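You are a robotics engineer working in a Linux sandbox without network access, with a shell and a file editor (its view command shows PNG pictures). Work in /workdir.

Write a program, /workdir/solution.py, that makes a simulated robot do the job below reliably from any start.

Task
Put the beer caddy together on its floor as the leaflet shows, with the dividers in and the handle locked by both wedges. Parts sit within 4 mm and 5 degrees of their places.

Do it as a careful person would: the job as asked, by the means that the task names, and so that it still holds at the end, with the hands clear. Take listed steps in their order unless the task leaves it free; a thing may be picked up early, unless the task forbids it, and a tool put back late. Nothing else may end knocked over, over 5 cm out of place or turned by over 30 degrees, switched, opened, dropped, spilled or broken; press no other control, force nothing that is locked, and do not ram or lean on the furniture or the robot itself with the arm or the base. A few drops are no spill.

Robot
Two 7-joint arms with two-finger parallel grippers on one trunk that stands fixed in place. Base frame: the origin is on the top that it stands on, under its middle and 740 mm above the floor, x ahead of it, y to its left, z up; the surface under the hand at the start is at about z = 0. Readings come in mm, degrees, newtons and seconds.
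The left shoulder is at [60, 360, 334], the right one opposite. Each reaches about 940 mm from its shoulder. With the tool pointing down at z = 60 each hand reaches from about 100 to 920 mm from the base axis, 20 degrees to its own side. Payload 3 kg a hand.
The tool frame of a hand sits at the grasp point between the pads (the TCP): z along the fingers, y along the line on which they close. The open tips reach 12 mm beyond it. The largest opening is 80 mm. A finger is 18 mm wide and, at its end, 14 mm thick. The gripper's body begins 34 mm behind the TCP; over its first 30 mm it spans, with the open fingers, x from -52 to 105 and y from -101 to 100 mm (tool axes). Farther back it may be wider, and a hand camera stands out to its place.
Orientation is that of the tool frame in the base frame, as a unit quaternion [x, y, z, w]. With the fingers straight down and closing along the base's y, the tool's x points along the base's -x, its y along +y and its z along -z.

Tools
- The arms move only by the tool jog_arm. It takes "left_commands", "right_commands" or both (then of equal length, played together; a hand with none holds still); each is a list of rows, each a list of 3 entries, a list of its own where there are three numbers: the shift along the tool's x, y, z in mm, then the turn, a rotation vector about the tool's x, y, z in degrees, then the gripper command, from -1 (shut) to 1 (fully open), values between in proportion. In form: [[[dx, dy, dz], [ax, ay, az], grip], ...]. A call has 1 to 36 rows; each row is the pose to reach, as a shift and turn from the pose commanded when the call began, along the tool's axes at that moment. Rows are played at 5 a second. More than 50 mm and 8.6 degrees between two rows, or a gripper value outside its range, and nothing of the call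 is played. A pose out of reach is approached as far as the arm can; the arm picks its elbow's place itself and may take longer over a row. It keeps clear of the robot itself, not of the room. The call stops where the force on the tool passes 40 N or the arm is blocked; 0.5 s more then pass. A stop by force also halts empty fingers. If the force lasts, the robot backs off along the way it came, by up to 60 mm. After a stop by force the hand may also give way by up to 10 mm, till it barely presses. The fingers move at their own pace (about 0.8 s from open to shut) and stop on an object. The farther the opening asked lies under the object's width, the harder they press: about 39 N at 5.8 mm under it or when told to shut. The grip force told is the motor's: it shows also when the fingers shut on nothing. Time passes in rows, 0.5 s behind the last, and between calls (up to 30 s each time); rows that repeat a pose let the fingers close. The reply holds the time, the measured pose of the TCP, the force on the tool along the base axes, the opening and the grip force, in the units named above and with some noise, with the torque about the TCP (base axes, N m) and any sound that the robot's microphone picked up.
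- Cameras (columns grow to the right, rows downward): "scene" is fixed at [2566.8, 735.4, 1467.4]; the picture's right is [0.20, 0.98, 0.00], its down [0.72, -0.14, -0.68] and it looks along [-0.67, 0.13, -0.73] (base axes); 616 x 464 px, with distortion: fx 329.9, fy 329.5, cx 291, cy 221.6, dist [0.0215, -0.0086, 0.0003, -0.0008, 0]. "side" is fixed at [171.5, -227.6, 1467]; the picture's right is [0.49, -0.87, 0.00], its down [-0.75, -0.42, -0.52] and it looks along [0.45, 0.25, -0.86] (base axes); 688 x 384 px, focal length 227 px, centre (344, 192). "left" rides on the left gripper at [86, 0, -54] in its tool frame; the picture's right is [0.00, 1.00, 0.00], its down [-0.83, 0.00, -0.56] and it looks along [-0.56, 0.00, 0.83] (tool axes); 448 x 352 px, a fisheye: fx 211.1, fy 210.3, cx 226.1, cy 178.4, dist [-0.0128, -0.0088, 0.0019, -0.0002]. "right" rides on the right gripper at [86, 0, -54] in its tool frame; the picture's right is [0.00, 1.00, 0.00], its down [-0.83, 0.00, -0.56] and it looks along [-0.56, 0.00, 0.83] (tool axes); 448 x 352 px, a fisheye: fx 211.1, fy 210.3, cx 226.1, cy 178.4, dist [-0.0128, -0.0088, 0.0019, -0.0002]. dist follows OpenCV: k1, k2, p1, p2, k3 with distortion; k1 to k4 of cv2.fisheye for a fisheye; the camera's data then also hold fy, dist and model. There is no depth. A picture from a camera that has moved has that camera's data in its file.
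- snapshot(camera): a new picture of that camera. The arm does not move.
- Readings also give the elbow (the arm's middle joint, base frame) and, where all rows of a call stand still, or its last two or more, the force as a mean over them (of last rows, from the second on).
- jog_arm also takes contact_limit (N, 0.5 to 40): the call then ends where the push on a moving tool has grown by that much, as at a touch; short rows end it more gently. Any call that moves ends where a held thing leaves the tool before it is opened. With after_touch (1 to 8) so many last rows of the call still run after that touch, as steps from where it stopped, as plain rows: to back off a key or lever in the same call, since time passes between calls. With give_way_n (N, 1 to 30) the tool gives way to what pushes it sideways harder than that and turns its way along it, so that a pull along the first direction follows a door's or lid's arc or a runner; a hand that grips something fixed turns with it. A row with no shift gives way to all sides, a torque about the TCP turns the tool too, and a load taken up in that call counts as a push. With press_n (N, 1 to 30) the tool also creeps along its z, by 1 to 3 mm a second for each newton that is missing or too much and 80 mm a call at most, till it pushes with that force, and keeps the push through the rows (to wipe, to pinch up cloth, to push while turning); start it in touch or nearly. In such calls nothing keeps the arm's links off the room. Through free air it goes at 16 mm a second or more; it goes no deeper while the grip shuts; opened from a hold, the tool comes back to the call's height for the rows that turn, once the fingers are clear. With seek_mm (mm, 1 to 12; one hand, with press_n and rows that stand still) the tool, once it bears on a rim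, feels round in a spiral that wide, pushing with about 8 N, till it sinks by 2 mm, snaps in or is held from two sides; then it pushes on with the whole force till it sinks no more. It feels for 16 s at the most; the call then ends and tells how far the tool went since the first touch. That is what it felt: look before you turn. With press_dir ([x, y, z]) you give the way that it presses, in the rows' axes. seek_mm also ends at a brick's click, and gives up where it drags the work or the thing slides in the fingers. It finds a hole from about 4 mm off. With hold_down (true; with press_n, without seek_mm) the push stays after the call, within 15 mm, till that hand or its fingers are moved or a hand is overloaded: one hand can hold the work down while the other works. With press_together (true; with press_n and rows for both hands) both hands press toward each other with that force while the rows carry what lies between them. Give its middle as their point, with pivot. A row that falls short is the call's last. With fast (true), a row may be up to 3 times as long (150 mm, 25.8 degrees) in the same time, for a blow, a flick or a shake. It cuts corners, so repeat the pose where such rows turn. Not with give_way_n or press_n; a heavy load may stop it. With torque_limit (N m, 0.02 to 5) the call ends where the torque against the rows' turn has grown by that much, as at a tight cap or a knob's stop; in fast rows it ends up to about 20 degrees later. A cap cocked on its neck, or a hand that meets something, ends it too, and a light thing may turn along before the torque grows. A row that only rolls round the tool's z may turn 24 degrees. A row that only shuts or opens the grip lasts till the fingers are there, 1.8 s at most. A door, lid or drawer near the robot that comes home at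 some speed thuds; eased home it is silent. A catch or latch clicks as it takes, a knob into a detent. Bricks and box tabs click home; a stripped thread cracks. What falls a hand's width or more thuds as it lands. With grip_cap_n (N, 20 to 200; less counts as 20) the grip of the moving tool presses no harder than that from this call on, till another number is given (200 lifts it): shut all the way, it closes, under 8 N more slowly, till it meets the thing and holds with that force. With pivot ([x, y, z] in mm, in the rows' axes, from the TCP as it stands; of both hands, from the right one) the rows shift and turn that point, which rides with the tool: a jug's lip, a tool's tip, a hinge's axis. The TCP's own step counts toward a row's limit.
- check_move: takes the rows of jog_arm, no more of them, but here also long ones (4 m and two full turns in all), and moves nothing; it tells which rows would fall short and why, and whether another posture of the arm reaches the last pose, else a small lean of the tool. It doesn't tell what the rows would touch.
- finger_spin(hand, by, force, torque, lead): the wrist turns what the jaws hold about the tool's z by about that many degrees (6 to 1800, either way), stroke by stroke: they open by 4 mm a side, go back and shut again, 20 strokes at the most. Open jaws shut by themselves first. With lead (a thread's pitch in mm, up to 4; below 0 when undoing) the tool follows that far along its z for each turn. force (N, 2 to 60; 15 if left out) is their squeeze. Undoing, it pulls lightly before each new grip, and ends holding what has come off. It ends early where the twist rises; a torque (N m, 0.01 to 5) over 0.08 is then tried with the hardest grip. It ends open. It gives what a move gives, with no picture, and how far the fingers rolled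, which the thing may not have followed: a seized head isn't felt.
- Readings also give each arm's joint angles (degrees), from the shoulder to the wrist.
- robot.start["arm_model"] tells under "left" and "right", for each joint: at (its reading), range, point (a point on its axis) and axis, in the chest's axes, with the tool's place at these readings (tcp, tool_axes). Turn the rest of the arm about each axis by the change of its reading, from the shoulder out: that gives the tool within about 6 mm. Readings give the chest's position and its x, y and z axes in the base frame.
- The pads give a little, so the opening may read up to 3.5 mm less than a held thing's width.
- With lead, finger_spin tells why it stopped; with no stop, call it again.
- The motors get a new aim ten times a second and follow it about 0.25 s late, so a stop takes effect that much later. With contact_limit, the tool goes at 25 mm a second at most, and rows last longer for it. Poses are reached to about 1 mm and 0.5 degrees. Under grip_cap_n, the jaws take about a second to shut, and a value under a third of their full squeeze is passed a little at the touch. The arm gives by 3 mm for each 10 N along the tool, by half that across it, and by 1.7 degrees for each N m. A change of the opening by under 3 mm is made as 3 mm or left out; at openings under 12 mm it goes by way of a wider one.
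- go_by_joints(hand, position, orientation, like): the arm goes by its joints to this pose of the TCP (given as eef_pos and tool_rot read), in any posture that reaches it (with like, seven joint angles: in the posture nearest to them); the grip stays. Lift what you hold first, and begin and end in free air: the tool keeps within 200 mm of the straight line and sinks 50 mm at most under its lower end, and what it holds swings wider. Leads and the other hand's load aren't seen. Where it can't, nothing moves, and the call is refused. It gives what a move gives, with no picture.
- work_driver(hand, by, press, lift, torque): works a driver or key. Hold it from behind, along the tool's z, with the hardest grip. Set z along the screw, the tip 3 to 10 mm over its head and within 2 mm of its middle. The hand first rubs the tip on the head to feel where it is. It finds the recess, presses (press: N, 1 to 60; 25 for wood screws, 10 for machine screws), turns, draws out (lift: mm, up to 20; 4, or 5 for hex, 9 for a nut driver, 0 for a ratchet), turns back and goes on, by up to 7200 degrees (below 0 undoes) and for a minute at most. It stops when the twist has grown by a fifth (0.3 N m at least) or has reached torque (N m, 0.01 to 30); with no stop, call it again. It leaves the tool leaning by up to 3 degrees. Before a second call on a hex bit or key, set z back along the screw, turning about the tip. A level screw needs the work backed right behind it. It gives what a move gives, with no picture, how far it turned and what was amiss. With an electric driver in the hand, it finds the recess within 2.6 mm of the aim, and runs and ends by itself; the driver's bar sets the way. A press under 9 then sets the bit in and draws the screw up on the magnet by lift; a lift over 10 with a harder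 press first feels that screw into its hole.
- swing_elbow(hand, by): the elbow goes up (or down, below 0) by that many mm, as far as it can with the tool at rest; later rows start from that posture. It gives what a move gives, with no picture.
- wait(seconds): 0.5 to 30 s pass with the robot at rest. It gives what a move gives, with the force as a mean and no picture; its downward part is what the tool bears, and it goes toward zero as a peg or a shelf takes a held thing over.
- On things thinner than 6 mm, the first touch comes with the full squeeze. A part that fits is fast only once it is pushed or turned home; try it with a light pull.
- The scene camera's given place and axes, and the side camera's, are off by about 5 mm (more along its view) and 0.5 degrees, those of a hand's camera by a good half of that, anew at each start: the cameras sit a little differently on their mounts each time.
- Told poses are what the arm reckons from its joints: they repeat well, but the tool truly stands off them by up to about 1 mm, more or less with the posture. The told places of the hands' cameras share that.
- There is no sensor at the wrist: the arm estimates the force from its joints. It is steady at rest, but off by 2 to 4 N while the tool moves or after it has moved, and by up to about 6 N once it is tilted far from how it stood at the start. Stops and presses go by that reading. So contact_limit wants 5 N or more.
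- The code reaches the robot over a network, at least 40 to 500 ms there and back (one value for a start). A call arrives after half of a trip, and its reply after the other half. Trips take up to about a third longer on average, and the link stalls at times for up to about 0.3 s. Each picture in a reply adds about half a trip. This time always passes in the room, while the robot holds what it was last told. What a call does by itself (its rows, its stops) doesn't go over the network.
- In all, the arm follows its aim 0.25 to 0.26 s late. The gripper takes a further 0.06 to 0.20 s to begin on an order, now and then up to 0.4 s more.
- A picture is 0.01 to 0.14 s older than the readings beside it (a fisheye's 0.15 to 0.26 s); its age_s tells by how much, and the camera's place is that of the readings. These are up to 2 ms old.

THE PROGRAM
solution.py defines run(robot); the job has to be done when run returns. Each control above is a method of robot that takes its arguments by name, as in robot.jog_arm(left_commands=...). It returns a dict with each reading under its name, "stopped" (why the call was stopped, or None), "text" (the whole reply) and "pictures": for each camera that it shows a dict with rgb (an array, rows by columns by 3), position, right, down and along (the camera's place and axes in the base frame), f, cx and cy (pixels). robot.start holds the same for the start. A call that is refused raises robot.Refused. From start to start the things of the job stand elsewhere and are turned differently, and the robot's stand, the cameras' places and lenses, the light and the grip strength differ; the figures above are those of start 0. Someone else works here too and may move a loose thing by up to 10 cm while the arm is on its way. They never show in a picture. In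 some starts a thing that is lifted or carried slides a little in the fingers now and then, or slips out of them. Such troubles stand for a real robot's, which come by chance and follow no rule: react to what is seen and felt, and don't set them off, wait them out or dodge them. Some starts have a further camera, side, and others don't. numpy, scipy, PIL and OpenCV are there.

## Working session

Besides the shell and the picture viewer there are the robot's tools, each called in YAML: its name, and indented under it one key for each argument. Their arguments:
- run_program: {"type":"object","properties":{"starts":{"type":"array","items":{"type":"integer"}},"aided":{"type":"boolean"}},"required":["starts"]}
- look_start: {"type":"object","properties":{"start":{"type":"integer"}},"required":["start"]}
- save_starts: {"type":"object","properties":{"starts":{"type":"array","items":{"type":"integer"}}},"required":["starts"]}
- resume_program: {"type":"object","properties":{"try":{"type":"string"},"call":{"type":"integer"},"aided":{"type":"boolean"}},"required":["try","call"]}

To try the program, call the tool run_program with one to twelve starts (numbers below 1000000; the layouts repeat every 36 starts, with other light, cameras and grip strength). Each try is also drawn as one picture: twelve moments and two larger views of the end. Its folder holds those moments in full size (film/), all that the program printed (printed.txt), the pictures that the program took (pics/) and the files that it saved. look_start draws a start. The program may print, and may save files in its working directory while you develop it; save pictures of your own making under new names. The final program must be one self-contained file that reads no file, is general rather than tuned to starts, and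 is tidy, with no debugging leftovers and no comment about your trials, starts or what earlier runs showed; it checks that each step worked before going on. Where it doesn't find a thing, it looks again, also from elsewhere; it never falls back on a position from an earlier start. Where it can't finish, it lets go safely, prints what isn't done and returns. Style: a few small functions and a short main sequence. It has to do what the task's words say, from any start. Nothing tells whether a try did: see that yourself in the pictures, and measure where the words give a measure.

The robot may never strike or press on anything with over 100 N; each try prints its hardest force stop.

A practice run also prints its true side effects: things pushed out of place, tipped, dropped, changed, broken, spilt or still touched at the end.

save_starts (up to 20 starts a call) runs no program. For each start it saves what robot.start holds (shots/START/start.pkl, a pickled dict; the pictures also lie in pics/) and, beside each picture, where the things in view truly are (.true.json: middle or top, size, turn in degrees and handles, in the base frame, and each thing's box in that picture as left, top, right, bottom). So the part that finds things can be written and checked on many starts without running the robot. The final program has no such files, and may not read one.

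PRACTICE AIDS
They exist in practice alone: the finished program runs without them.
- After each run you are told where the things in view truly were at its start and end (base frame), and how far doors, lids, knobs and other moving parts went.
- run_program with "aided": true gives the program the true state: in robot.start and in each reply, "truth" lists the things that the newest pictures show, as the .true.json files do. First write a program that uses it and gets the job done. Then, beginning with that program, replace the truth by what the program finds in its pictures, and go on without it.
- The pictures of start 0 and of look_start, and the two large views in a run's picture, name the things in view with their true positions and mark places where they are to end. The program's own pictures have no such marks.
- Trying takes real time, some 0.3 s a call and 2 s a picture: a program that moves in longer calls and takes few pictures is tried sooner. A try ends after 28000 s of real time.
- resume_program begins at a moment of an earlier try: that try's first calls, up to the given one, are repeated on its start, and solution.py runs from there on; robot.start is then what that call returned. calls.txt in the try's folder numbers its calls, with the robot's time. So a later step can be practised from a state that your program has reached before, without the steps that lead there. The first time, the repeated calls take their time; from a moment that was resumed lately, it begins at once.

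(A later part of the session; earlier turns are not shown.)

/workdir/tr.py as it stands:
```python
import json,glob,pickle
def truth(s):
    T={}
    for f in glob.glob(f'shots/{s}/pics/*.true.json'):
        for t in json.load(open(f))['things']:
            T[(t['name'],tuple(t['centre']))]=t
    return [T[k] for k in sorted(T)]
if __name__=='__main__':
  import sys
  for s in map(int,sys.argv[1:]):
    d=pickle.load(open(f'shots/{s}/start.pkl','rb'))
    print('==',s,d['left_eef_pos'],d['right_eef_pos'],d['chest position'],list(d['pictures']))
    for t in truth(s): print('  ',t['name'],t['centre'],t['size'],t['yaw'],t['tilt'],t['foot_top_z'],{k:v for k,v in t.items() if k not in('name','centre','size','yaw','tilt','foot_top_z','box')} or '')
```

```bash
cd /workdir; cat > tr2.py <<'E'
from tr import *
base={(t['name'],tuple(t['centre'])) for t in truth(2)}
for s in range(36):
    d=pickle.load(open(f'shots/{s}/start.pkl','rb'))
    T=truth(s)
    print('==',s,len(T),d['left_eef_pos'],d['right_eef_pos'],d['chest position'],list(d['pictures']), d['pictures']['left']['f'],d['pictures']['left']['rgb'].shape,d['pictures']['left'].get('model'))
    for t in T:
        if not any(t['name']==n and max(abs(a-b) for a,b in zip(c,t['centre']))<=1 for n,c in base):
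            print('    ',t['name'],t['centre'],t['size'],t['yaw'],t['tilt'],t['foot_top_z'])
E
python tr2.py
```

```text
== 0 16 [616.9, 38.7, 336.6] [413.0, -398.7, 381.7] [-0.1, 0.1, 333.9] ['scene', 'right', 'left', 'side'] 211.1 (352, 448, 3) fisheye
     caddy leaflet [571.0, -422.0, 133.0] [420.0, 193.0, 265.0] 179.0 0 [0.0, 265.0]
     handle bar [582.0, -15.0, 9.0] [282.0, 20.0, 18.0] 171.0 0 [0.0, 18.0]
     side slat [819.0, -131.0, 20.0] [215.0, 9.0, 38.0] -90.0 0 [0.0, 40.0]
== 1 16 [614.0, -31.6, 299.0] [318.1, -365.9, 365.2] [0.0, -0.1, 334.0] ['scene', 'right', 'left', 'side'] 211.1 (352, 448, 3) fisheye
     caddy leaflet [578.0, -431.0, 133.0] [420.0, 193.0, 265.0] 177.0 0 [0.0, 265.0]
     handle bar [555.0, -21.0, 9.0] [282.0, 20.0, 18.0] 174.0 0 [0.0, 18.0]
     side slat [261.0, -166.0, 19.0] [215.0, 9.0, 38.0] -93.0 0 [0.0, 38.0]
== 2 16 [556.6, 59.4, 336.4] [537.0, -419.0, 368.4] [0.1, -0.1, 333.9] ['scene', 'right', 'left', 'side'] 211.1 (352, 448, 3) fisheye
== 3 16 [541.5, 49.8, 358.6] [347.1, -396.6, 389.0] [0.0, -0.0, 333.8] ['scene', 'right', 'left', 'side'] 211.1 (352, 448, 3) fisheye
     caddy leaflet [572.0, -437.0, 133.0] [420.0, 193.0, 265.0] 180.0 0 [0.0, 265.0]
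     handle bar [583.0, 8.0, 9.0] [282.0, 20.0, 18.0] -177.0 0 [0.0, 18.0]
     side slat [265.0, -93.0, 19.0] [215.0, 9.0, 38.0] -89.0 0 [0.0, 38.0]
== 4 16 [485.1, -6.1, 306.7] [378.6, -412.9, 338.4] [-0.0, -0.1, 333.9] ['scene', 'right', 'left', 'side'] 211.1 (352, 448, 3) fisheye
     caddy leaflet [583.0, -428.0, 133.0] [420.0, 193.0, 265.0] 179.0 0 [0.0, 265.0]
     handle bar [556.0, -22.0, 9.0] [282.0, 20.0, 18.0] -175.0 0 [0.0, 18.0]
== 5 16 [571.2, 4.2, 379.7] [442.3, -357.4, 331.4] [0.1, -0.1, 334.0] ['scene', 'right', 'left', 'side'] 211.1 (352, 448, 3) fisheye
     caddy leaflet [608.0, -425.0, 133.0] [420.0, 193.0, 265.0] -179.0 0 [0.0, 265.0]
     handle bar [564.0, -19.0, 9.0] [282.0, 20.0, 18.0] 176.0 0 [0.0, 18.0]
     side slat [261.0, -155.0, 19.0] [215.0, 9.0, 38.0] -90.0 0 [0.0, 38.0]
== 6 16 [626.6, 36.9, 364.7] [378.3, -432.2, 388.8] [-0.1, -0.2, 334.1] ['scene', 'right', 'left', 'side'] 211.1 (352, 448, 3) fisheye
     caddy leaflet [531.0, -448.0, 133.0] [420.0, 193.0, 265.0] 180.0 0 [0.0, 265.0]
     handle bar [569.0, -6.0, 9.0] [282.0, 20.0, 18.0] -170.0 0 [0.0, 18.0]
== 7 16 [535.4, 10.5, 312.8] [530.1, -438.6, 360.8] [-0.0, 0.2, 334.0] ['scene', 'right', 'left', 'side'] 211.1 (352, 448, 3) fisheye
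     caddy leaflet [532.0, -442.0, 133.0] [420.0, 193.0, 265.0] -177.0 0 [0.0, 265.0]
     handle bar [573.0, -19.0, 9.0] [282.0, 20.0, 18.0] 173.0 0 [0.0, 18.0]
     side slat [781.0, -73.0, 19.0] [215.0, 9.0, 38.0] -91.0 0 [0.0, 38.0]
== 8 16 [484.3, 38.9, 370.8] [417.6, -442.9, 342.9] [-0.1, 0.0, 334.0] ['scene', 'right', 'left', 'side'] 211.1 (352, 448, 3) fisheye
     caddy leaflet [584.0, -443.0, 133.0] [420.0, 193.0, 265.0] 180.0 0 [0.0, 265.0]
     handle bar [566.0, -51.0, 9.0] [282.0, 20.0, 18.0] 179.0 0 [0.0, 18.0]
== 9 16 [625.4, 33.7, 331.9] [333.5, -352.1, 344.4] [0.1, 0.2, 334.1] ['scene', 'right', 'left', 'side'] 211.1 (352, 448, 3) fisheye
     caddy leaflet [613.0, -436.0, 133.0] [420.0, 193.0, 265.0] -176.0 0 [0.0, 265.0]
     handle bar [573.0, -8.0, 9.0] [282.0, 20.0, 18.0] 170.0 0 [0.0, 18.0]
== 10 16 [484.5, -18.8, 286.4] [391.6, -399.2, 380.1] [-0.1, 0.1, 334.1] ['scene', 'right', 'left', 'side'] 211.1 (352, 448, 3) fisheye
     caddy leaflet [542.0, -427.0, 133.0] [420.0, 193.0, 265.0] 179.0 0 [0.0, 265.0]
     handle bar [574.0, 22.0, 9.0] [282.0, 20.0, 18.0] 179.0 0 [0.0, 18.0]
     side slat [267.0, -149.0, 19.0] [215.0, 9.0, 38.0] -96.0 0 [0.0, 38.0]
== 11 16 [577.4, -12.1, 387.2] [494.2, -428.1, 385.7] [0.0, -0.1, 334.2] ['scene', 'right', 'left', 'side'] 211.1 (352, 448, 3) fisheye
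     caddy leaflet [500.0, -430.0, 133.0] [420.0, 193.0, 265.0] -177.0 0 [0.0, 265.0]
     handle bar [580.0, -14.0, 9.0] [282.0, 20.0, 18.0] 171.0 0 [0.0, 18.0]
== 12 16 [546.5, 15.0, 351.3] [423.5, -328.6, 370.6] [-0.1, 0.0, 333.9] ['scene', 'right', 'left', 'side'] 211.1 (352, 448, 3) fisheye
     caddy leaflet [634.0, -433.0, 133.0] [420.0, 193.0, 265.0] -177.0 0 [0.0, 265.0]
     handle bar [374.0, 32.0, 9.0] [282.0, 20.0, 18.0] -1.0 0 [0.0, 18.0]
== 13 16 [514.5, 22.0, 296.9] [371.5, -418.6, 335.5] [0.0, 0.0, 334.1] ['scene', 'right', 'left', 'side'] 211.1 (352, 448, 3) fisheye
     caddy leaflet [664.0, -427.0, 133.0] [420.0, 193.0, 265.0] 178.0 0 [0.0, 265.0]
     handle bar [542.0, -48.0, 9.0] [282.0, 20.0, 18.0] -177.0 0 [0.0, 18.0]
     side slat [285.0, -147.0, 19.0] [215.0, 9.0, 38.0] -100.0 0 [0.0, 38.0]
== 14 16 [546.3, -12.9, 354.4] [524.5, -435.6, 310.8] [-0.0, 0.0, 334.0] ['scene', 'right', 'left', 'side'] 211.1 (352, 448, 3) fisheye
     caddy leaflet [548.0, -440.0, 133.0] [420.0, 193.0, 265.0] -178.0 0 [0.0, 265.0]
     handle bar [554.0, -26.0, 9.0] [282.0, 20.0, 18.0] -175.0 0 [0.0, 18.0]
== 15 16 [541.2, -22.7, 385.7] [441.6, -413.1, 390.3] [0.2, 0.0, 334.0] ['scene', 'right', 'left', 'side'] 211.1 (352, 448, 3) fisheye
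     caddy leaflet [537.0, -425.0, 133.0] [420.0, 193.0, 265.0] -178.0 0 [0.0, 265.0]
     handle bar [572.0, -25.0, 9.0] [282.0, 20.0, 18.0] 12.0 0 [0.0, 18.0]
     side slat [276.0, -147.0, 19.0] [215.0, 9.0, 38.0] -94.0 0 [0.0, 38.0]
== 16 16 [603.2, -6.0, 299.9] [370.1, -413.4, 333.1] [0.1, -0.1, 334.0] ['scene', 'right', 'left', 'side'] 211.1 (352, 448, 3) fisheye
     caddy leaflet [558.0, -435.0, 133.0] [420.0, 193.0, 265.0] -179.0 0 [0.0, 265.0]
     handle bar [779.0, 29.0, 9.0] [282.0, 20.0, 18.0] 177.0 0 [0.0, 18.0]
== 17 16 [557.4, 50.4, 293.2] [429.9, -400.1, 330.0] [0.0, -0.1, 334.1] ['scene', 'right', 'left', 'side'] 211.1 (352, 448, 3) fisheye
     caddy leaflet [471.0, -437.0, 133.0] [420.0, 193.0, 265.0] 176.0 0 [0.0, 265.0]
     handle bar [510.0, 23.0, 9.0] [282.0, 20.0, 18.0] -180.0 0 [0.0, 18.0]
== 18 15 [570.0, -48.8, 359.9] [285.1, -392.7, 380.9] [-0.1, 0.1, 334.0] ['scene', 'right', 'left', 'side'] 211.1 (352, 448, 3) fisheye
     caddy floor [560.0, -265.0, 9.0] [256.0, 166.0, 18.0] 180.0 0 [0.0, 18.0]
     end panel [270.0, -400.0, 145.0] [12.0, 166.0, 284.0] 90.0 0 [3.0, 287.0]
     end panel [850.0, -400.0, 145.0] [12.0, 166.0, 284.0] 90.0 0 [3.0, 287.0]
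     handle bar [553.0, -117.0, 9.0] [282.0, 20.0, 18.0] 165.0 0 [0.0, 18.0]
     long divider [225.0, -220.0, 52.0] [195.0, 5.0, 96.0] -90.0 0 [4.0, 100.0]
     short divider [875.0, -230.0, 49.0] [132.0, 5.0, 90.0] -90.0 0 [4.0, 94.0]
     short divider [921.0, -230.0, 49.0] [132.0, 5.0, 90.0] -90.0 0 [4.0, 94.0]
     side slat [271.0, -195.0, 19.0] [215.0, 9.0, 38.0] -86.0 0 [0.0, 38.0]
     side slat [338.0, -210.0, 23.0] [215.0, 9.0, 38.0] -90.0 0 [4.0, 42.0]
     side slat [376.0, -210.0, 23.0] [215.0, 9.0, 38.0] -90.0 0 [4.0, 42.0]
     side slat [744.0, -210.0, 23.0] [215.0, 9.0, 38.0] -90.0 0 [4.0, 42.0]
     side slat [782.0, -210.0, 23.0] [215.0, 9.0, 38.0] -90.0 0 [4.0, 42.0]
     side slat [820.0, -210.0, 23.0] [215.0, 9.0, 38.0] -90.0 0 [4.0, 42.0]
     walnut wedge [390.0, -385.0, 36.0] [21.0, 8.0, 64.0] -180.0 0 [4.0, 68.0]
     walnut wedge [730.0, -385.0, 36.0] [21.0, 8.0, 64.0] 0.0 0 [4.0, 68.0]
== 19 16 [562.6, 8.5, 340.2] [424.8, -385.6, 320.4] [0.0, -0.0, 333.9] ['scene', 'right', 'left', 'side'] 211.1 (352, 448, 3) fisheye
     caddy leaflet [488.0, -433.0, 133.0] [420.0, 193.0, 265.0] 180.0 0 [0.0, 265.0]
     handle bar [558.0, -14.0, 9.0] [282.0, 20.0, 18.0] 10.0 0 [0.0, 18.0]
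== 20 16 [597.2, -28.1, 388.9] [434.8, -425.6, 329.5] [-0.0, -0.1, 333.9] ['scene', 'right', 'left', 'side'] 211.1 (352, 448, 3) fisheye
     caddy leaflet [569.0, -441.0, 133.0] [420.0, 193.0, 265.0] -179.0 0 [0.0, 265.0]
     handle bar [564.0, 22.0, 9.0] [282.0, 20.0, 18.0] 176.0 0 [0.0, 18.0]
     side slat [264.0, -149.0, 19.0] [215.0, 9.0, 38.0] -92.0 0 [0.0, 38.0]
     side slat [822.0, -74.0, 19.0] [215.0, 9.0, 38.0] -89.0 0 [0.0, 38.0]
== 21 16 [576.9, 49.5, 301.0] [393.3, -398.4, 379.4] [0.0, -0.1, 334.1] ['scene', 'right', 'left', 'side'] 211.1 (352, 448, 3) fisheye
     caddy leaflet [574.0, -422.0, 133.0] [420.0, 193.0, 265.0] 180.0 0 [0.0, 265.0]
     handle bar [546.0, -13.0, 9.0] [282.0, 20.0, 18.0] -172.0 0 [0.0, 18.0]
     side slat [745.0, -145.0, 19.0] [215.0, 9.0, 38.0] -91.0 0 [0.0, 38.0]
== 22 16 [599.1, -15.5, 337.7] [467.0, -369.0, 353.9] [-0.1, 0.0, 333.9] ['scene', 'right', 'left', 'side'] 211.1 (352, 448, 3) fisheye
     caddy leaflet [622.0, -424.0, 133.0] [420.0, 193.0, 265.0] 180.0 0 [0.0, 265.0]
     handle bar [563.0, -35.0, 9.0] [282.0, 20.0, 18.0] -172.0 0 [0.0, 18.0]
== 23 16 [610.8, -18.7, 355.3] [442.3, -421.3, 350.4] [-0.1, -0.0, 334.0] ['scene', 'right', 'left', 'side'] 211.1 (352, 448, 3) fisheye
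     caddy leaflet [541.0, -448.0, 133.0] [420.0, 193.0, 265.0] -180.0 0 [0.0, 265.0]
     handle bar [556.0, -11.0, 9.0] [282.0, 20.0, 18.0] 7.0 0 [0.0, 18.0]
== 24 16 [522.6, -17.3, 356.6] [443.3, -395.7, 312.4] [-0.2, -0.1, 333.9] ['scene', 'right', 'left', 'side'] 211.1 (352, 448, 3) fisheye
     caddy leaflet [666.0, -432.0, 133.0] [420.0, 193.0, 265.0] 178.0 0 [0.0, 265.0]
     handle bar [548.0, -15.0, 9.0] [282.0, 20.0, 18.0] 177.0 0 [0.0, 18.0]
     side slat [270.0, -145.0, 19.0] [215.0, 9.0, 38.0] -100.0 0 [0.0, 38.0]
== 25 16 [641.4, 14.8, 305.1] [532.4, -442.5, 288.9] [-0.0, 0.0, 334.0] ['scene', 'right', 'left', 'side'] 211.1 (352, 448, 3) fisheye
     caddy leaflet [586.0, -436.0, 133.0] [420.0, 193.0, 265.0] 177.0 0 [0.0, 265.0]
     handle bar [541.0, -23.0, 9.0] [282.0, 20.0, 18.0] 179.0 0 [0.0, 18.0]
== 26 16 [560.7, -56.8, 299.6] [339.3, -464.8, 387.2] [-0.1, -0.0, 333.9] ['scene', 'right', 'left', 'side'] 211.1 (352, 448, 3) fisheye
     caddy floor [560.0, -215.0, 9.0] [256.0, 166.0, 18.0] 180.0 0 [0.0, 18.0]
     caddy leaflet [523.0, -474.0, 133.0] [420.0, 193.0, 265.0] 180.0 0 [0.0, 265.0]
     end panel [270.0, -350.0, 145.0] [12.0, 166.0, 284.0] 90.0 0 [3.0, 287.0]
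     end panel [850.0, -350.0, 145.0] [12.0, 166.0, 284.0] 90.0 0 [3.0, 287.0]
     handle bar [580.0, -73.0, 9.0] [282.0, 20.0, 18.0] 169.0 0 [0.0, 18.0]
     long divider [225.0, -170.0, 52.0] [195.0, 5.0, 96.0] -90.0 0 [4.0, 100.0]
     short divider [875.0, -180.0, 49.0] [132.0, 5.0, 90.0] -90.0 0 [4.0, 94.0]
     short divider [921.0, -180.0, 49.0] [132.0, 5.0, 90.0] -90.0 0 [4.0, 94.0]
     side slat [300.0, -160.0, 23.0] [215.0, 9.0, 38.0] -90.0 0 [4.0, 42.0]
     side slat [338.0, -160.0, 23.0] [215.0, 9.0, 38.0] -90.0 0 [4.0, 42.0]
     side slat [376.0, -160.0, 23.0] [215.0, 9.0, 38.0] -90.0 0 [4.0, 42.0]
     side slat [744.0, -160.0, 23.0] [215.0, 9.0, 38.0] -90.0 0 [4.0, 42.0]
     side slat [782.0, -160.0, 23.0] [215.0, 9.0, 38.0] -90.0 0 [4.0, 42.0]
     side slat [820.0, -160.0, 23.0] [215.0, 9.0, 38.0] -90.0 0 [4.0, 42.0]
     walnut wedge [390.0, -335.0, 36.0] [21.0, 8.0, 64.0] -180.0 0 [4.0, 68.0]
     walnut wedge [730.0, -335.0, 36.0] [21.0, 8.0, 64.0] 0.0 0 [4.0, 68.0]
== 27 16 [621.3, 45.1, 312.8] [409.4, -372.7, 289.7] [-0.0, -0.1, 334.0] ['scene', 'right', 'left', 'side'] 211.1 (352, 448, 3) fisheye
     caddy leaflet [594.0, -441.0, 133.0] [420.0, 193.0, 265.0] 178.0 0 [0.0, 265.0]
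     handle bar [543.0, -9.0, 9.0] [282.0, 20.0, 18.0] -171.0 0 [0.0, 18.0]
     side slat [277.0, -150.0, 19.0] [215.0, 9.0, 38.0] -93.0 0 [0.0, 38.0]
== 28 16 [515.6, 11.2, 321.3] [461.6, -425.9, 367.4] [0.1, -0.1, 334.0] ['scene', 'right', 'left', 'side'] 211.1 (352, 448, 3) fisheye
     caddy floor [560.0, -215.0, 9.0] [256.0, 166.0, 18.0] 180.0 0 [0.0, 18.0]
     caddy leaflet [581.0, -478.0, 133.0] [420.0, 193.0, 265.0] 177.0 0 [0.0, 265.0]
     end panel [270.0, -350.0, 145.0] [12.0, 166.0, 284.0] 90.0 0 [3.0, 287.0]
     end panel [850.0, -350.0, 145.0] [12.0, 166.0, 284.0] 90.0 0 [3.0, 287.0]
     handle bar [560.0, -61.0, 9.0] [282.0, 20.0, 18.0] 161.0 0 [0.0, 18.0]
     long divider [225.0, -170.0, 52.0] [195.0, 5.0, 96.0] -90.0 0 [4.0, 100.0]
     short divider [875.0, -180.0, 49.0] [132.0, 5.0, 90.0] -90.0 0 [4.0, 94.0]
     short divider [921.0, -180.0, 49.0] [132.0, 5.0, 90.0] -90.0 0 [4.0, 94.0]
     side slat [300.0, -160.0, 23.0] [215.0, 9.0, 38.0] -90.0 0 [4.0, 42.0]
     side slat [338.0, -160.0, 23.0] [215.0, 9.0, 38.0] -90.0 0 [4.0, 42.0]
     side slat [376.0, -160.0, 23.0] [215.0, 9.0, 38.0] -90.0 0 [4.0, 42.0]
     side slat [744.0, -160.0, 23.0] [215.0, 9.0, 38.0] -90.0 0 [4.0, 42.0]
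     side slat [782.0, -160.0, 23.0] [215.0, 9.0, 38.0] -90.0 0 [4.0, 42.0]
     side slat [820.0, -160.0, 23.0] [215.0, 9.0, 38.0] -90.0 0 [4.0, 42.0]
     walnut wedge [390.0, -335.0, 36.0] [21.0, 8.0, 64.0] -180.0 0 [4.0, 68.0]
     walnut wedge [730.0, -335.0, 36.0] [21.0, 8.0, 64.0] 0.0 0 [4.0, 68.0]
== 29 16 [558.3, 40.6, 353.3] [478.1, -431.5, 388.6] [0.1, -0.1, 334.0] ['scene', 'right', 'left', 'side'] 211.1 (352, 448, 3) fisheye
     caddy leaflet [579.0, -432.0, 133.0] [420.0, 193.0, 265.0] -178.0 0 [0.0, 265.0]
     handle bar [543.0, -23.0, 9.0] [282.0, 20.0, 18.0] -174.0 0 [0.0, 18.0]
     side slat [262.0, -89.0, 19.0] [215.0, 9.0, 38.0] -91.0 0 [0.0, 38.0]
== 30 16 [620.6, 2.4, 361.3] [455.5, -366.4, 327.0] [-0.0, 0.1, 334.2] ['scene', 'right', 'left', 'side'] 211.1 (352, 448, 3) fisheye
     caddy leaflet [547.0, -437.0, 133.0] [420.0, 193.0, 265.0] 176.0 0 [0.0, 265.0]
     handle bar [580.0, -9.0, 9.0] [282.0, 20.0, 18.0] -180.0 0 [0.0, 18.0]
     side slat [271.0, -143.0, 19.0] [215.0, 9.0, 38.0] -102.0 0 [0.0, 38.0]
== 31 16 [531.1, 26.5, 389.8] [422.2, -358.6, 354.5] [-0.0, 0.1, 334.0] ['scene', 'right', 'left', 'side'] 211.1 (352, 448, 3) fisheye
     caddy leaflet [560.0, -441.0, 133.0] [420.0, 193.0, 265.0] 180.0 0 [0.0, 265.0]
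     handle bar [560.0, -15.0, 9.0] [282.0, 20.0, 18.0] 170.0 0 [0.0, 18.0]
== 32 16 [516.3, 31.2, 327.0] [521.8, -415.7, 357.9] [0.1, -0.2, 334.0] ['scene', 'right', 'left', 'side'] 211.1 (352, 448, 3) fisheye
     caddy leaflet [504.0, -439.0, 133.0] [420.0, 193.0, 265.0] 178.0 0 [0.0, 265.0]
     handle bar [564.0, -16.0, 9.0] [282.0, 20.0, 18.0] 167.0 0 [0.0, 18.0]
== 33 16 [587.4, -30.7, 319.1] [456.7, -430.5, 343.9] [-0.1, 0.0, 334.0] ['scene', 'right', 'left', 'side'] 211.1 (352, 448, 3) fisheye
     caddy leaflet [466.0, -418.0, 133.0] [420.0, 193.0, 265.0] 180.0 0 [0.0, 265.0]
     handle bar [562.0, -14.0, 9.0] [282.0, 20.0, 18.0] 165.0 0 [0.0, 18.0]
== 34 16 [640.0, 19.4, 314.9] [332.5, -353.6, 356.8] [0.0, -0.0, 334.1] ['scene', 'right', 'left', 'side'] 211.1 (352, 448, 3) fisheye
     caddy leaflet [554.0, -442.0, 133.0] [420.0, 193.0, 265.0] 178.0 0 [0.0, 265.0]
     handle bar [572.0, -30.0, 9.0] [282.0, 20.0, 18.0] 170.0 0 [0.0, 18.0]
     side slat [303.0, -149.0, 19.0] [215.0, 9.0, 38.0] -93.0 0 [0.0, 38.0]
== 35 16 [556.6, 61.3, 330.0] [460.1, -426.4, 370.5] [0.1, -0.1, 334.0] ['scene', 'right', 'left', 'side'] 211.1 (352, 448, 3) fisheye
     caddy leaflet [594.0, -430.0, 133.0] [420.0, 193.0, 265.0] -179.0 0 [0.0, 265.0]
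     handle bar [567.0, -37.0, 9.0] [282.0, 20.0, 18.0] 174.0 0 [0.0, 18.0]
     side slat [283.0, -75.0, 19.0] [215.0, 9.0, 38.0] -80.0 0 [0.0, 38.0]
```

```bash
cd /workdir; cat > mont.py <<'E'
import sys,cv2,numpy as np
def mont(files,out,scale=2,cols=2):
    ims=[cv2.resize(cv2.imread(f) if isinstance(f,str) else f,None,fx=scale,fy=scale,interpolation=cv2.INTER_CUBIC) for f in files]
    h=max(i.shape[0] for i in ims);w=max(i.shape[1] for i in ims)
    rows=(len(ims)+cols-1)//cols
    M=np.zeros((rows*h,min(cols,len(ims))*w,3),np.uint8)
    for k,i in enumerate(ims): M[k//cols*h:k//cols*h+i.shape[0],k%cols*w:k%cols*w+i.shape[1]]=i
    cv2.imwrite(out,M)
if __name__=='__main__':
    mont(sys.argv[4:],sys.argv[1],float(sys.argv[2]),int(sys.argv[3]))
E
mkdir -p tmp; python mont.py tmp/a.png 2 2 shots/1/pics/000_left.png shots/1/pics/000_right.png shots/18/pics/000_left.png shots/18/pics/000_right.png
```

```text
(no output)
```

View /workdir/tmp/a.png

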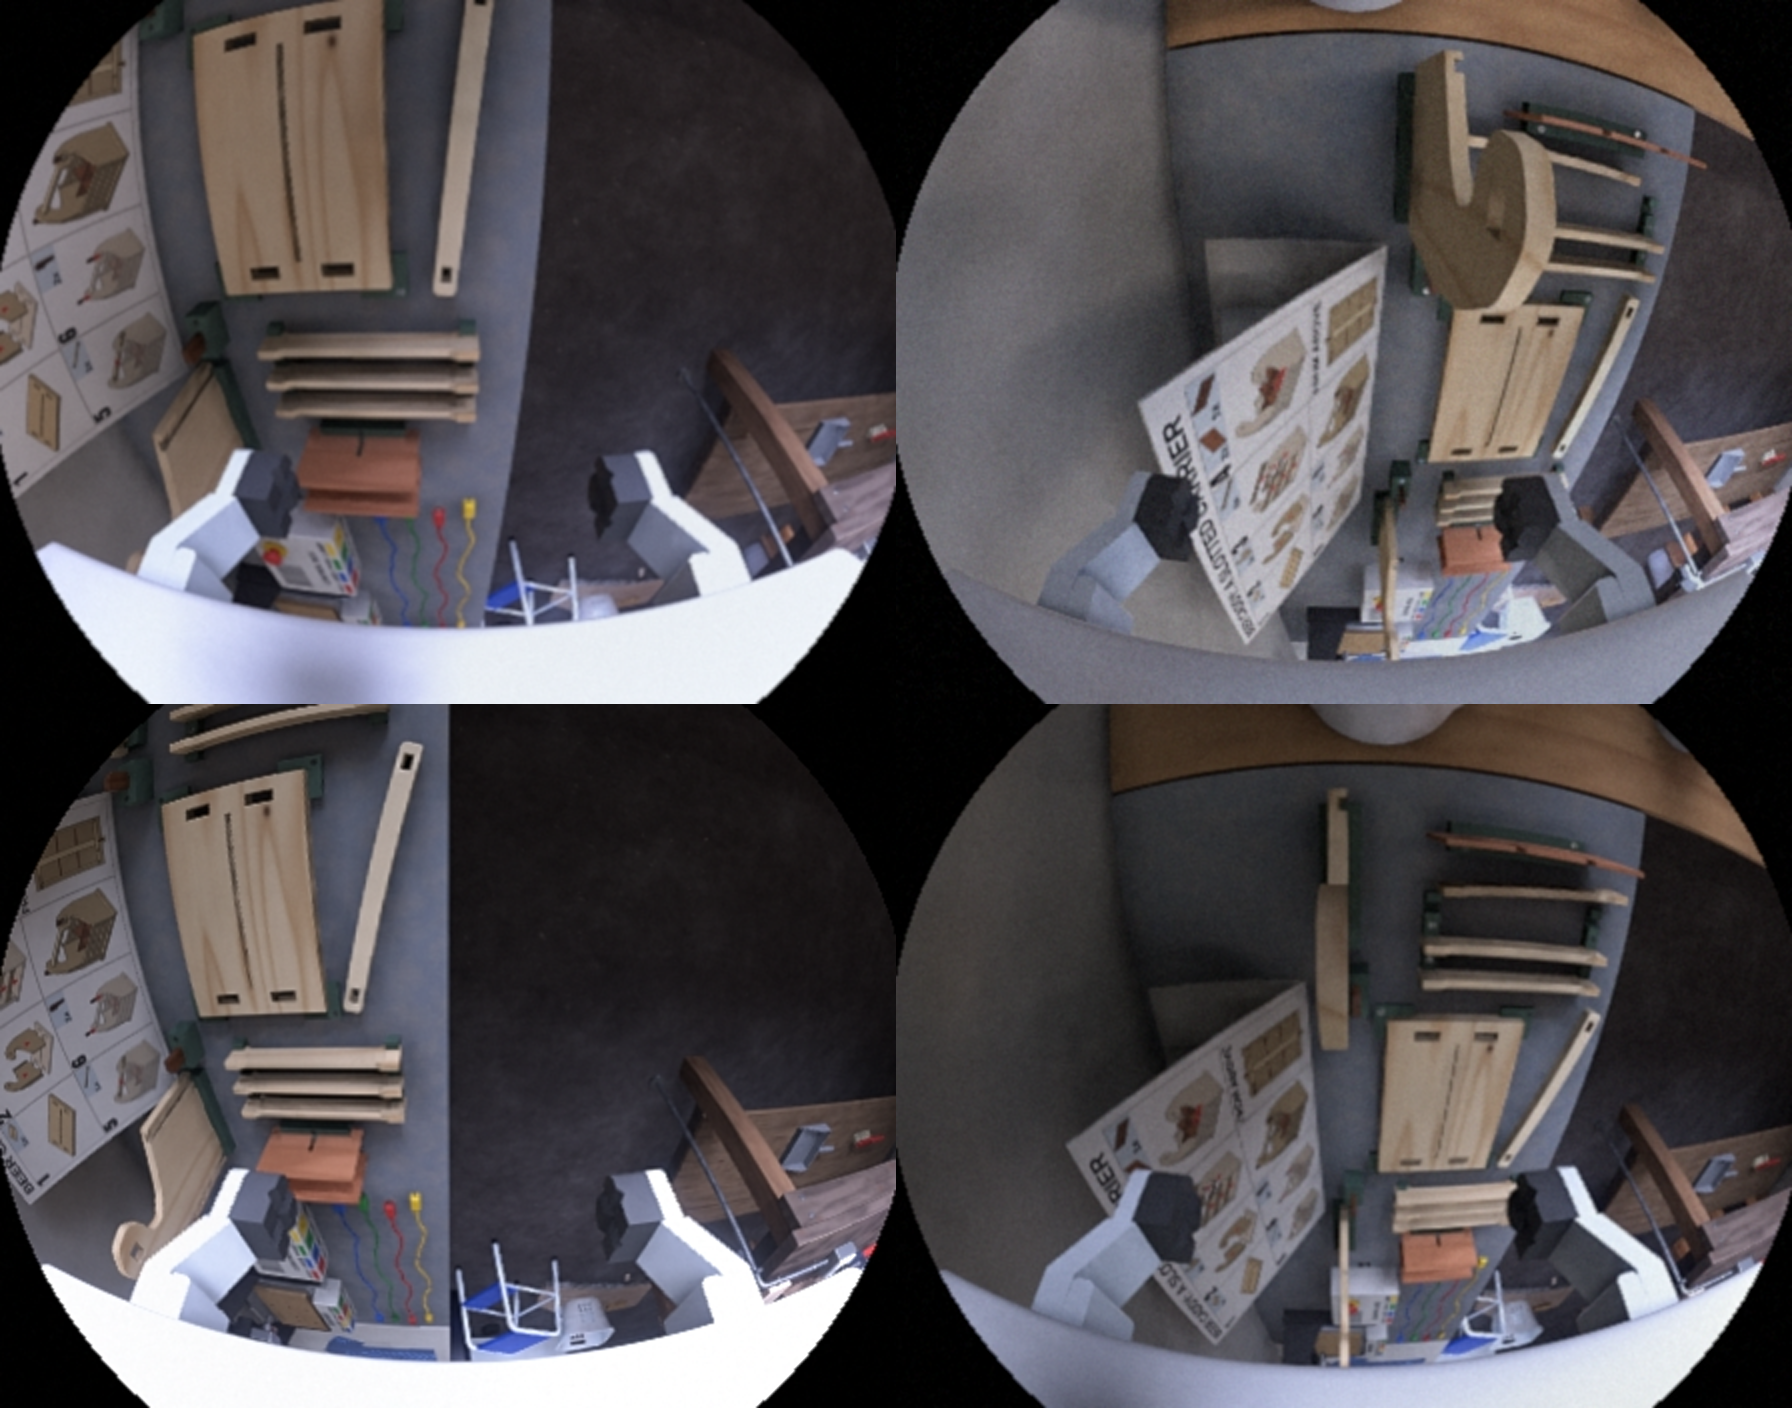

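```bash
cd /workdir; cat > lib0.py <<'E'
import numpy as np, cv2, pickle
from scipy.spatial.transform import Rotation as Rot, Slerp
CAM_P=np.array([86.,0,-54]); 
def down(yaw, tilt=0, roll=0):
    """yaw: heading of the tool's x (camera side) in the base; tilt>0 swings fingers away from the camera side"""
    R=Rot.from_euler('z',yaw,degrees=True).as_matrix()@np.diag([1.,-1,-1])
    return R@Rot.from_euler('y',-tilt,degrees=True).as_matrix()@Rot.from_euler('x',roll,degrees=True).as_matrix()
class Arm:
    def __init__(s,robot,name):
        s.robot,s.name=robot,name; s.grip=1.0; s.take(robot.start); s.n=0
    def take(s,r):
        s.r=r; s.p=np.array(r[s.name+'_eef_pos'],float); s.R=Rot.from_quat(r[s.name+'_tool_rot']).as_matrix()
        s.f=np.array(r[s.name+'_contact_force']); s.w=r[s.name+'_grip_width']
        return r
    def go(s,p,R=None,step=40,hold=1,**kw):
        p=np.array(p,float); R=s.R if R is None else R
        while True:
            d=s.R.T@(p-s.p); a=np.degrees(Rot.from_matrix(s.R.T@R).as_rotvec())
            n=int(max(1,np.ceil(np.linalg.norm(d)/step),np.ceil(np.linalg.norm(a)/8)))
            rows=[[list(d*k/n),list(a*k/n),s.grip] for k in list(range(1,n+1))+[n]*hold]
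            r=s.take(s.robot.jog_arm(**{s.name+'_commands':rows[:36]},**kw))
            if r['stopped'] or n<=36: break
        if r['stopped'] or np.linalg.norm(s.p-p)>2: print('go',p,'->',s.p,r['stopped'],r['text'][:300])
        return r
    def view(s,cam,R,tag=None):
        r=s.go(np.array(cam)-R@CAM_P,R,hold=2)
        r=s.robot.snapshot(camera=s.name)
        s.n+=1
        pickle.dump(r,open(f'v_{s.name}_{tag or s.n}.pkl','wb'))
        return r['pictures'][s.name]
E
cat lib0.py > solution.py; cat >> solution.py <<'E'
def run(robot):
    L=Arm(robot,'left'); R=Arm(robot,'right')
    r=R.go([300,-450,480]); print(r['text'], r.keys(), list(r['pictures']))
    L.go([560,-50,380],down(90))
    print(L.r['text'])
    L.view([571,-130,270],down(90,30))
    for x in (720,620,520,420):
        L.view([x,-265,250],down(90,35))
    for x in (430,520,620,710):
        L.view([x,-225,170],down(90,20))
    L.go([560,-100,380],down(90))
    print(L.r['text'])
E
```

```text
(no output)
```

run_program:
  starts: [0]
  aided: true

```text
start 0: the program ran to its end; ended at 32 s after 21 calls; force stops 0; side effects: none; picture: runs/004_start0/film.png
truly, at the start (base frame, mm): end panel middle [850.0, -300.0, 145.0], turned 90.0 degrees; side slat middle [819.0, -131.0, 20.0], turned -90.0 degrees; side slat middle [782.0, -110.0, 23.0], turned -90.0 degrees; side slat middle [744.0, -110.0, 23.0], turned -90.0 degrees; short divider middle [875.0, -130.0, 49.0], turned -90.0 degrees; walnut wedge middle [730.0, -285.0, 36.0], turned 0.0 degrees; end panel middle [270.0, -300.0, 145.0], turned 90.0 degrees; side slat middle [376.0, -110.0, 23.0], turned -90.0 degrees; side slat middle [338.0, -110.0, 23.0], turned -90.0 degrees; side slat middle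 [300.0, -110.0, 23.0], turned -90.0 degrees; short divider middle [921.0, -130.0, 49.0], turned -90.0 degrees; walnut wedge middle [390.0, -285.0, 36.0], turned -180.0 degrees; long divider middle [225.0, -120.0, 52.0], turned -90.0 degrees; handle bar middle [582.0, -15.0, 9.0], turned 171.0 degrees; caddy leaflet middle [571.0, -422.0, 133.0], turned 179.0 degrees; caddy floor middle [560.0, -165.0, 9.0], turned 180.0 degrees
truly, at the end (base frame, mm): end panel middle [850.0, -300.0, 145.0], turned 90.0 degrees; side slat middle [819.0, -131.0, 20.0], turned -90.0 degrees; side slat middle [782.0, -110.0, 23.0], turned -90.0 degrees; side slat middle [744.0, -110.0, 23.0], turned -90.0 degrees; short divider middle [875.0, -130.0, 49.0], turned -90.0 degrees; walnut wedge middle [730.0, -285.0, 36.0], turned 0.0 degrees; end panel middle [270.0, -281.0, 144.0], turned 90.0 degrees; side slat middle [376.0, -110.0, 23.0], turned -90.0 degrees; side slat middle [338.0, -110.0, 23.0], turned -90.0 degrees; side slat middle [300.0, -110.0, 23.0], turned -90.0 degrees; short divider middle [921.0, -130.0, 49.0], turned -90.0 degrees; walnut wedge middle [390.0, -285.0, 36.0], turned -180.0 degrees; long divider middle [225.0, -120.0, 52.0], turned -90.0 degrees; handle bar middle [582.0, -15.0, 9.0], turned 171.0 degrees; caddy floor middle [560.0, -165.0, 9.0], turned 180.0 degrees; caddy leaflet middle [571.0, -422.0, 133.0], turned 179.0 degrees
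, 93.6, -13.0]
right_elbow: [-153.0, -336.8, 581.1]
left joints allow a turn about the tool's z of: [190.0, -170.0]
chest position: [-0.1, 0.1, 333.9]
chest axes: [[1.0, 0.0, 0.0], [0.0, 1.0, 0.0], [0.0, 0.0, 1.0]]
go [ 720.         -366.42020337  255.09336313] -> [ 643.1 -295.6  261. ] None clock: 10.6
left_eef_pos: [643.1, -295.6, 261.0]
left_tool_rot: [0.678, 0.68, -0.197, 0.199]
left_contact_force: [0.3, 0.6, 1.8]
left_moment: [-0.05, 0.16, 0.0]
left_grip_width: 79.9
left_finger_force: 0.0
left_joint angles: [38.3, 70.5, 22.0, 27.2, 3.2, 60.9, -49.2]
left_elbow: [295.1, 134.8, 366.9
go [ 620.         -366.42020337  255.09336313] -> [ 641.1 -297.9  260.6] None clock: 12.4
left_eef_pos: [641.1, -297.9, 260.6]
left_tool_rot: [0.678, 0.68, -0.197, 0.199]
left_contact_force: [2.1, 0.9, 0.5]
left_moment: [-0.15, 0.27, -0.1]
left_grip_width: 79.9
left_finger_force: 0.1
left_joint angles: [38.8, 71.3, 22.0, 25.8, 3.0, 61.3, -48.9]
left_elbow: [293.0, 132.9, 363.
go [ 620.         -324.28265313  148.6703308 ] -> [ 580.5 -323.6  149.3] None clock: 25.5
left_eef_pos: [580.5, -323.6, 149.3]
left_tool_rot: [0.696, 0.697, -0.121, 0.122]
left_contact_force: [0.2, 1.2, -0.2]
left_moment: [-0.08, 0.14, -0.02]
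left_grip_width: 79.9
left_finger_force: 0.1
left_joint angles: [45.8, 77.3, 17.2, 26.2, -4.0, 62.0, -41.0]
left_elbow: [269.9, 110.0, 
go [ 710.         -324.28265313  148.6703308 ] -> [ 581.4 -322.6  149. ] None clock: 27.3
left_eef_pos: [581.4, -322.6, 149.0]
left_tool_rot: [0.696, 0.697, -0.121, 0.122]
left_contact_force: [0.8, -0.5, 0.0]
left_moment: [0.04, 0.22, 0.0]
left_grip_width: 79.9
left_finger_force: 0.1
left_joint angles: [45.7, 77.1, 17.1, 26.5, -4.0, 61.9, -41.1]
left_elbow: [270.0, 110.2, 327
clock: 31.3
left_eef_pos: [559.0, -99.8, 379.9]
left_tool_rot: [0.706, 0.708, -0.001, 0.001]
left_contact_force: [-0.4, -1.4, 0.0]
left_moment: [0.07, -0.07, 0.09]
left_grip_width: 79.9
left_finger_force: 0.0
left_joint angles: [33.3, 22.9, 11.8, 80.7, -4.5, 76.7, -44.7]
left_elbow: [215.9, 237.9, 593.9]
right_eef_pos: [299.9, -449.4, 479.7]
right_tool_rot: [0.0, 1.0, -0.001, 0.0]
right_contact_force: [1.3, 0.2, -1.9]
right_moment: [0.02, 0.16, -0.06]
right_grip_width: 79.9
right_finger_force: 0.0
right_joint angles: [-8.8, -55.4, -6.7, 141.7, -5.6, 93.6, -13.0]
right_elbow: [-153.0, -336.8, 581.1]
left joints allow a turn about the tool's z of: [170.0, -170.0]
chest position: [-0.1, 0.1, 333.9]
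chest axes: [[1.0, 0.0, 0.0], [0.0, 1.0, 0.0], [0.0, 0.0, 1.0]]
```

```bash
cd /workdir; ls runs/004_start0 runs/004_start0/*/ | head -120; head -c 3000 runs/004_start0/printed.txt; cat runs/004_start0/calls.txt | cut -c1-200
```

```text
runs/004_start0:
calls.txt
film
film.png
pics
printed.txt
solution.py
v_left_1.pkl
v_left_2.pkl
v_left_3.pkl
v_left_4.pkl
v_left_5.pkl
v_left_6.pkl
v_left_7.pkl
v_left_8.pkl
v_left_9.pkl

runs/004_start0/film/:
00_0s.png
01_5s.png
02_5s.png
03_11s.png
04_11s.png
05_16s.png
06_16s.png
07_21s.png
08_21s.png
09_27s.png
10_27s.png
11_32s.png

runs/004_start0/pics/:
000_left.json
000_left.png
000_right.json
000_right.png
000_scene.json
000_scene.png
000_side.json
000_side.png
005_left.json
005_left.png
008_left.json
008_left.png
010_left.json
010_left.png
012_left.json
012_left.png
015_left.json
015_left.png
017_left.json
017_left.png
020_left.json
020_left.png
022_left.json
022_left.png
025_left.json
025_left.png
clock: 1.8
left_eef_pos: [616.9, 38.6, 336.5]
left_tool_rot: [0.0, 1.0, 0.0, 0.0]
left_contact_force: [0.4, 0.2, 0.1]
left_moment: [-0.05, 0.02, 0.02]
left_grip_width: 79.9
left_finger_force: 0.1
left_joint angles: [26.0, 16.5, 4.5, 96.0, -1.4, 67.6, 30.9]
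left_elbow: [208.8, 280.0, 613.9]
right_eef_pos: [299.6, -449.5, 479.6]
right_tool_rot: [-0.001, 1.0, -0.001, 0.0]
right_contact_force: [1.8, 1.4, -1.4]
right_moment: [-0.04, 0.19, -0.02]
right_grip_width: 79.9
right_finger_force: 0.1
right_joint angles: [-8.7, -55.5, -6.7, 141.7, -5.7, 93.5, -13.1]
right_elbow: [-153.0, -337.0, 580.0]
right joints allow a turn about the tool's z of: [220.0, -270.0]
chest position: [-0.1, 0.1, 333.9]
chest axes: [[1.0, -0.0001, 0.0], [0.0001, 1.0, 0.0], [0.0, 0.0, 1.0]] dict_keys(['stopped', 'text', 'clock', 'left_eef_pos', 'left_tool_rot', 'left_contact_force', 'left_moment', 'left_grip_width', 'left_finger_force', 'left_joint angles', 'left_elbow', 'right_eef_pos', 'right_tool_rot', 'right_contact_force', 'right_moment', 'right_grip_width', 'right_finger_force', 'right_joint angles', 'right_elbow', "right joints allow a turn about the tool's z of", 'chest position', 'chest axes', 'truth', 'pictures']) []
clock: 5.3
left_eef_pos: [560.1, -49.8, 379.9]
left_tool_rot: [0.708, 0.707, 0.0, -0.002]
left_contact_force: [1.1, 0.9, 0.7]
left_moment: [-0.17, 0.11, -0.18]
left_grip_width: 79.9
left_finger_force: 0.0
left_joint angles: [24.4, 16.9, 17.4, 89.7, -5.2, 74.4, -47.6]
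left_elbow: [202.1, 268.1, 613.0]
right_eef_pos: [299.8, -449.5, 479.6]
right_tool_rot: [0.0, 1.0, -0.001, 0.0]
right_contact_force: [1.9, 0.9, -1.6]
right_moment: [0.0, 0.21, -0.01]
right_grip_width: 79.9
right_finger_force: 0.0
right_joint angles: [-8.8, -55.4, -6.7, 141.7, -5.6, 93.6, -13.0]
right_elbow: [-153.0, -336.8, 581.1]
left joints allow a turn about the tool's z of: [190.0, -170.0]
chest position: [-0.1, 0.1, 333.9]
chest axes: [[1.0, 0.0, 0.0], [0.0, 1.0, 0.0], [0.0, 0.0, 1.0]]
go [ 720.         -366.42020337  255.09336313] -> [ 643.1 -295.6  261. ] None clock: 10.6
left_eef_pos: [643.1, -295.6, 261.0]
left_tool_rot: [0.678, 0.68, -0.197, 0.199]
left_contact_force: [0.3, 0.6, 1.8]
left_moment: [-0.05, 0.16, 0.0]
left_grip_width: 79.9
left_finger_force: 0.0
left_joint angles: [38.3, 70.5, 22.0, 27.2, 3.2, 60.9, -49.2]
left_elbow: [295.1, 134.8, 366.9
go [ 620.         -366.42020337  255.09336313] -> [ 641.1 -297.9  260.6] None clock: 12.4
left_eef_pos: [641.1, -297.9, 260.6]
left_tool_rot: [0.678, 0.68, -0.197, 0.199]
left_contact_force: [2.1, 0.9, 0.5]
left_moment: [-0.15, 0.27, -0.1]
left_grip_width: 79.9
left_finger_force: 0.1
left_joint angles: [38.8, 71.3, 22.0, 25.8, 3.0, 61.3, -48.9]
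left_elbow: [293.0, 132.9, 363.
go [ 620.         -324.28265313  148.6703308 ] -> [ 580.5 -323.6  149.3] None clock: 25.5
left_eef_pos: [580.5, -323.6, 149.3]
left_tool_rot: [0.696, 0.697, -0.121, 0.122]
left_contact_force: [0.2, 1.2, -0.2]
left_moment: [-0.08, 0.14, -0.02]
left_grip_width: 79.9
le1 1.8 s jog_arm
2 5.3 s jog_arm
3 7.9 s jog_arm
4 8.3 s snapshot
5 10.6 s jog_arm
6 11.0 s snapshot
7 12.4 s jog_arm
8 12.9 s snapshot
9 15.5 s jog_arm
10 15.9 s snapshot
11 18.1 s jog_arm
12 18.5 s snapshot
13 20.7 s jog_arm
14 21.1 s snapshot
15 23.3 s jog_arm
16 23.8 s snapshot
17 25.5 s jog_arm
18 25.9 s snapshot
19 27.3 s jog_arm
20 27.8 s snapshot
21 31.3 s jog_arm
```

View /workdir/runs/004_start0/film.png

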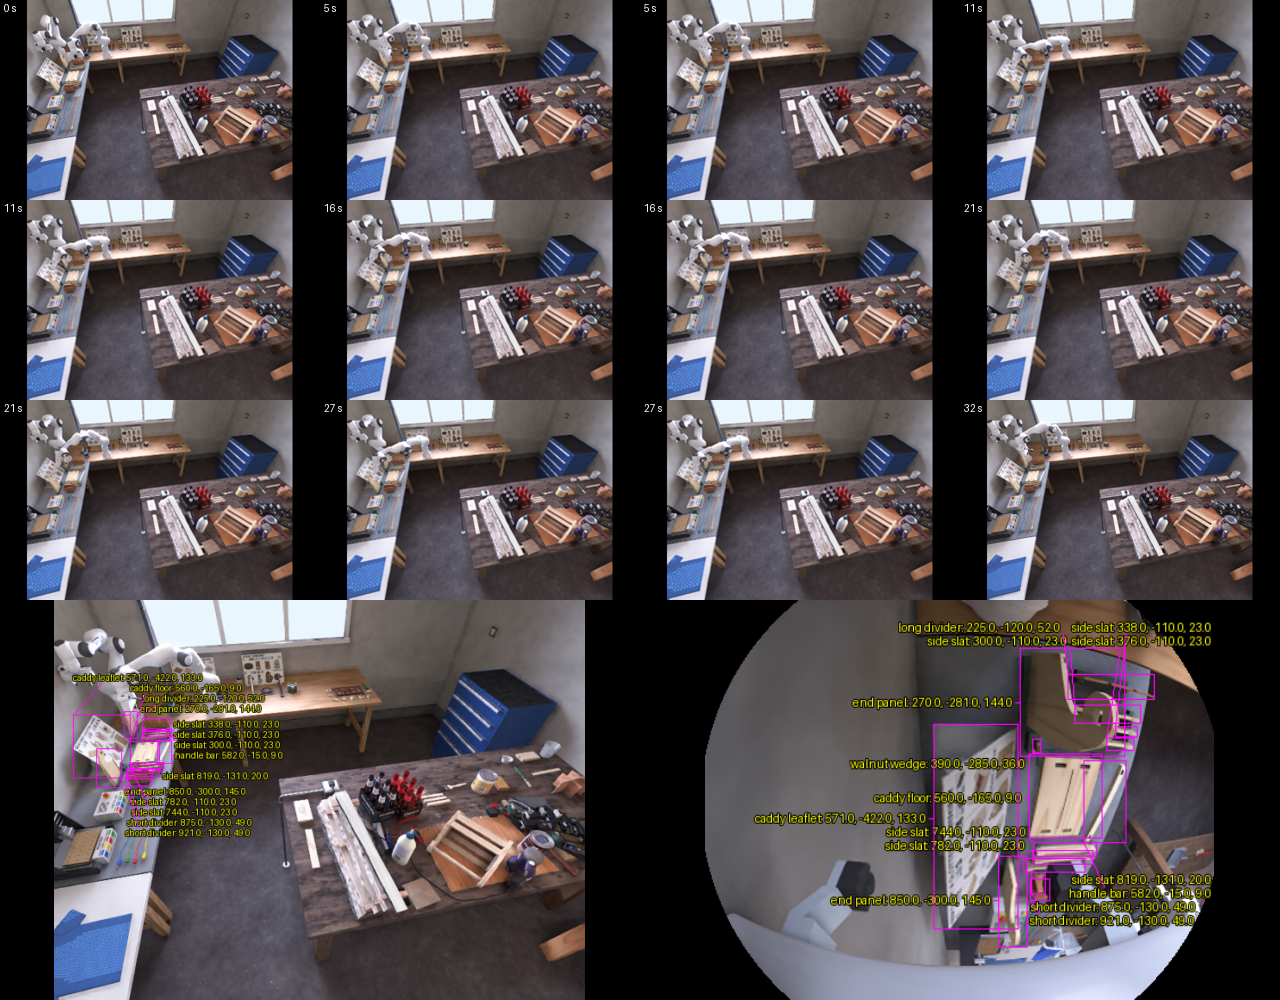

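```bash
cd /workdir; python -c "
from mont import *
import pickle
ims=[pickle.load(open(f'runs/004_start0/v_left_{i}.pkl','rb'))['pictures']['left']['rgb'][::-1,::-1,::-1].copy() for i in range(1,10)]
mont([ims[i] for i in (0,1,3,4)],'tmp/a.png',2,2)
mont([ims[i] for i in (5,6,7)],'tmp/b.png',2,2)
"
```

```text
(no output)
```

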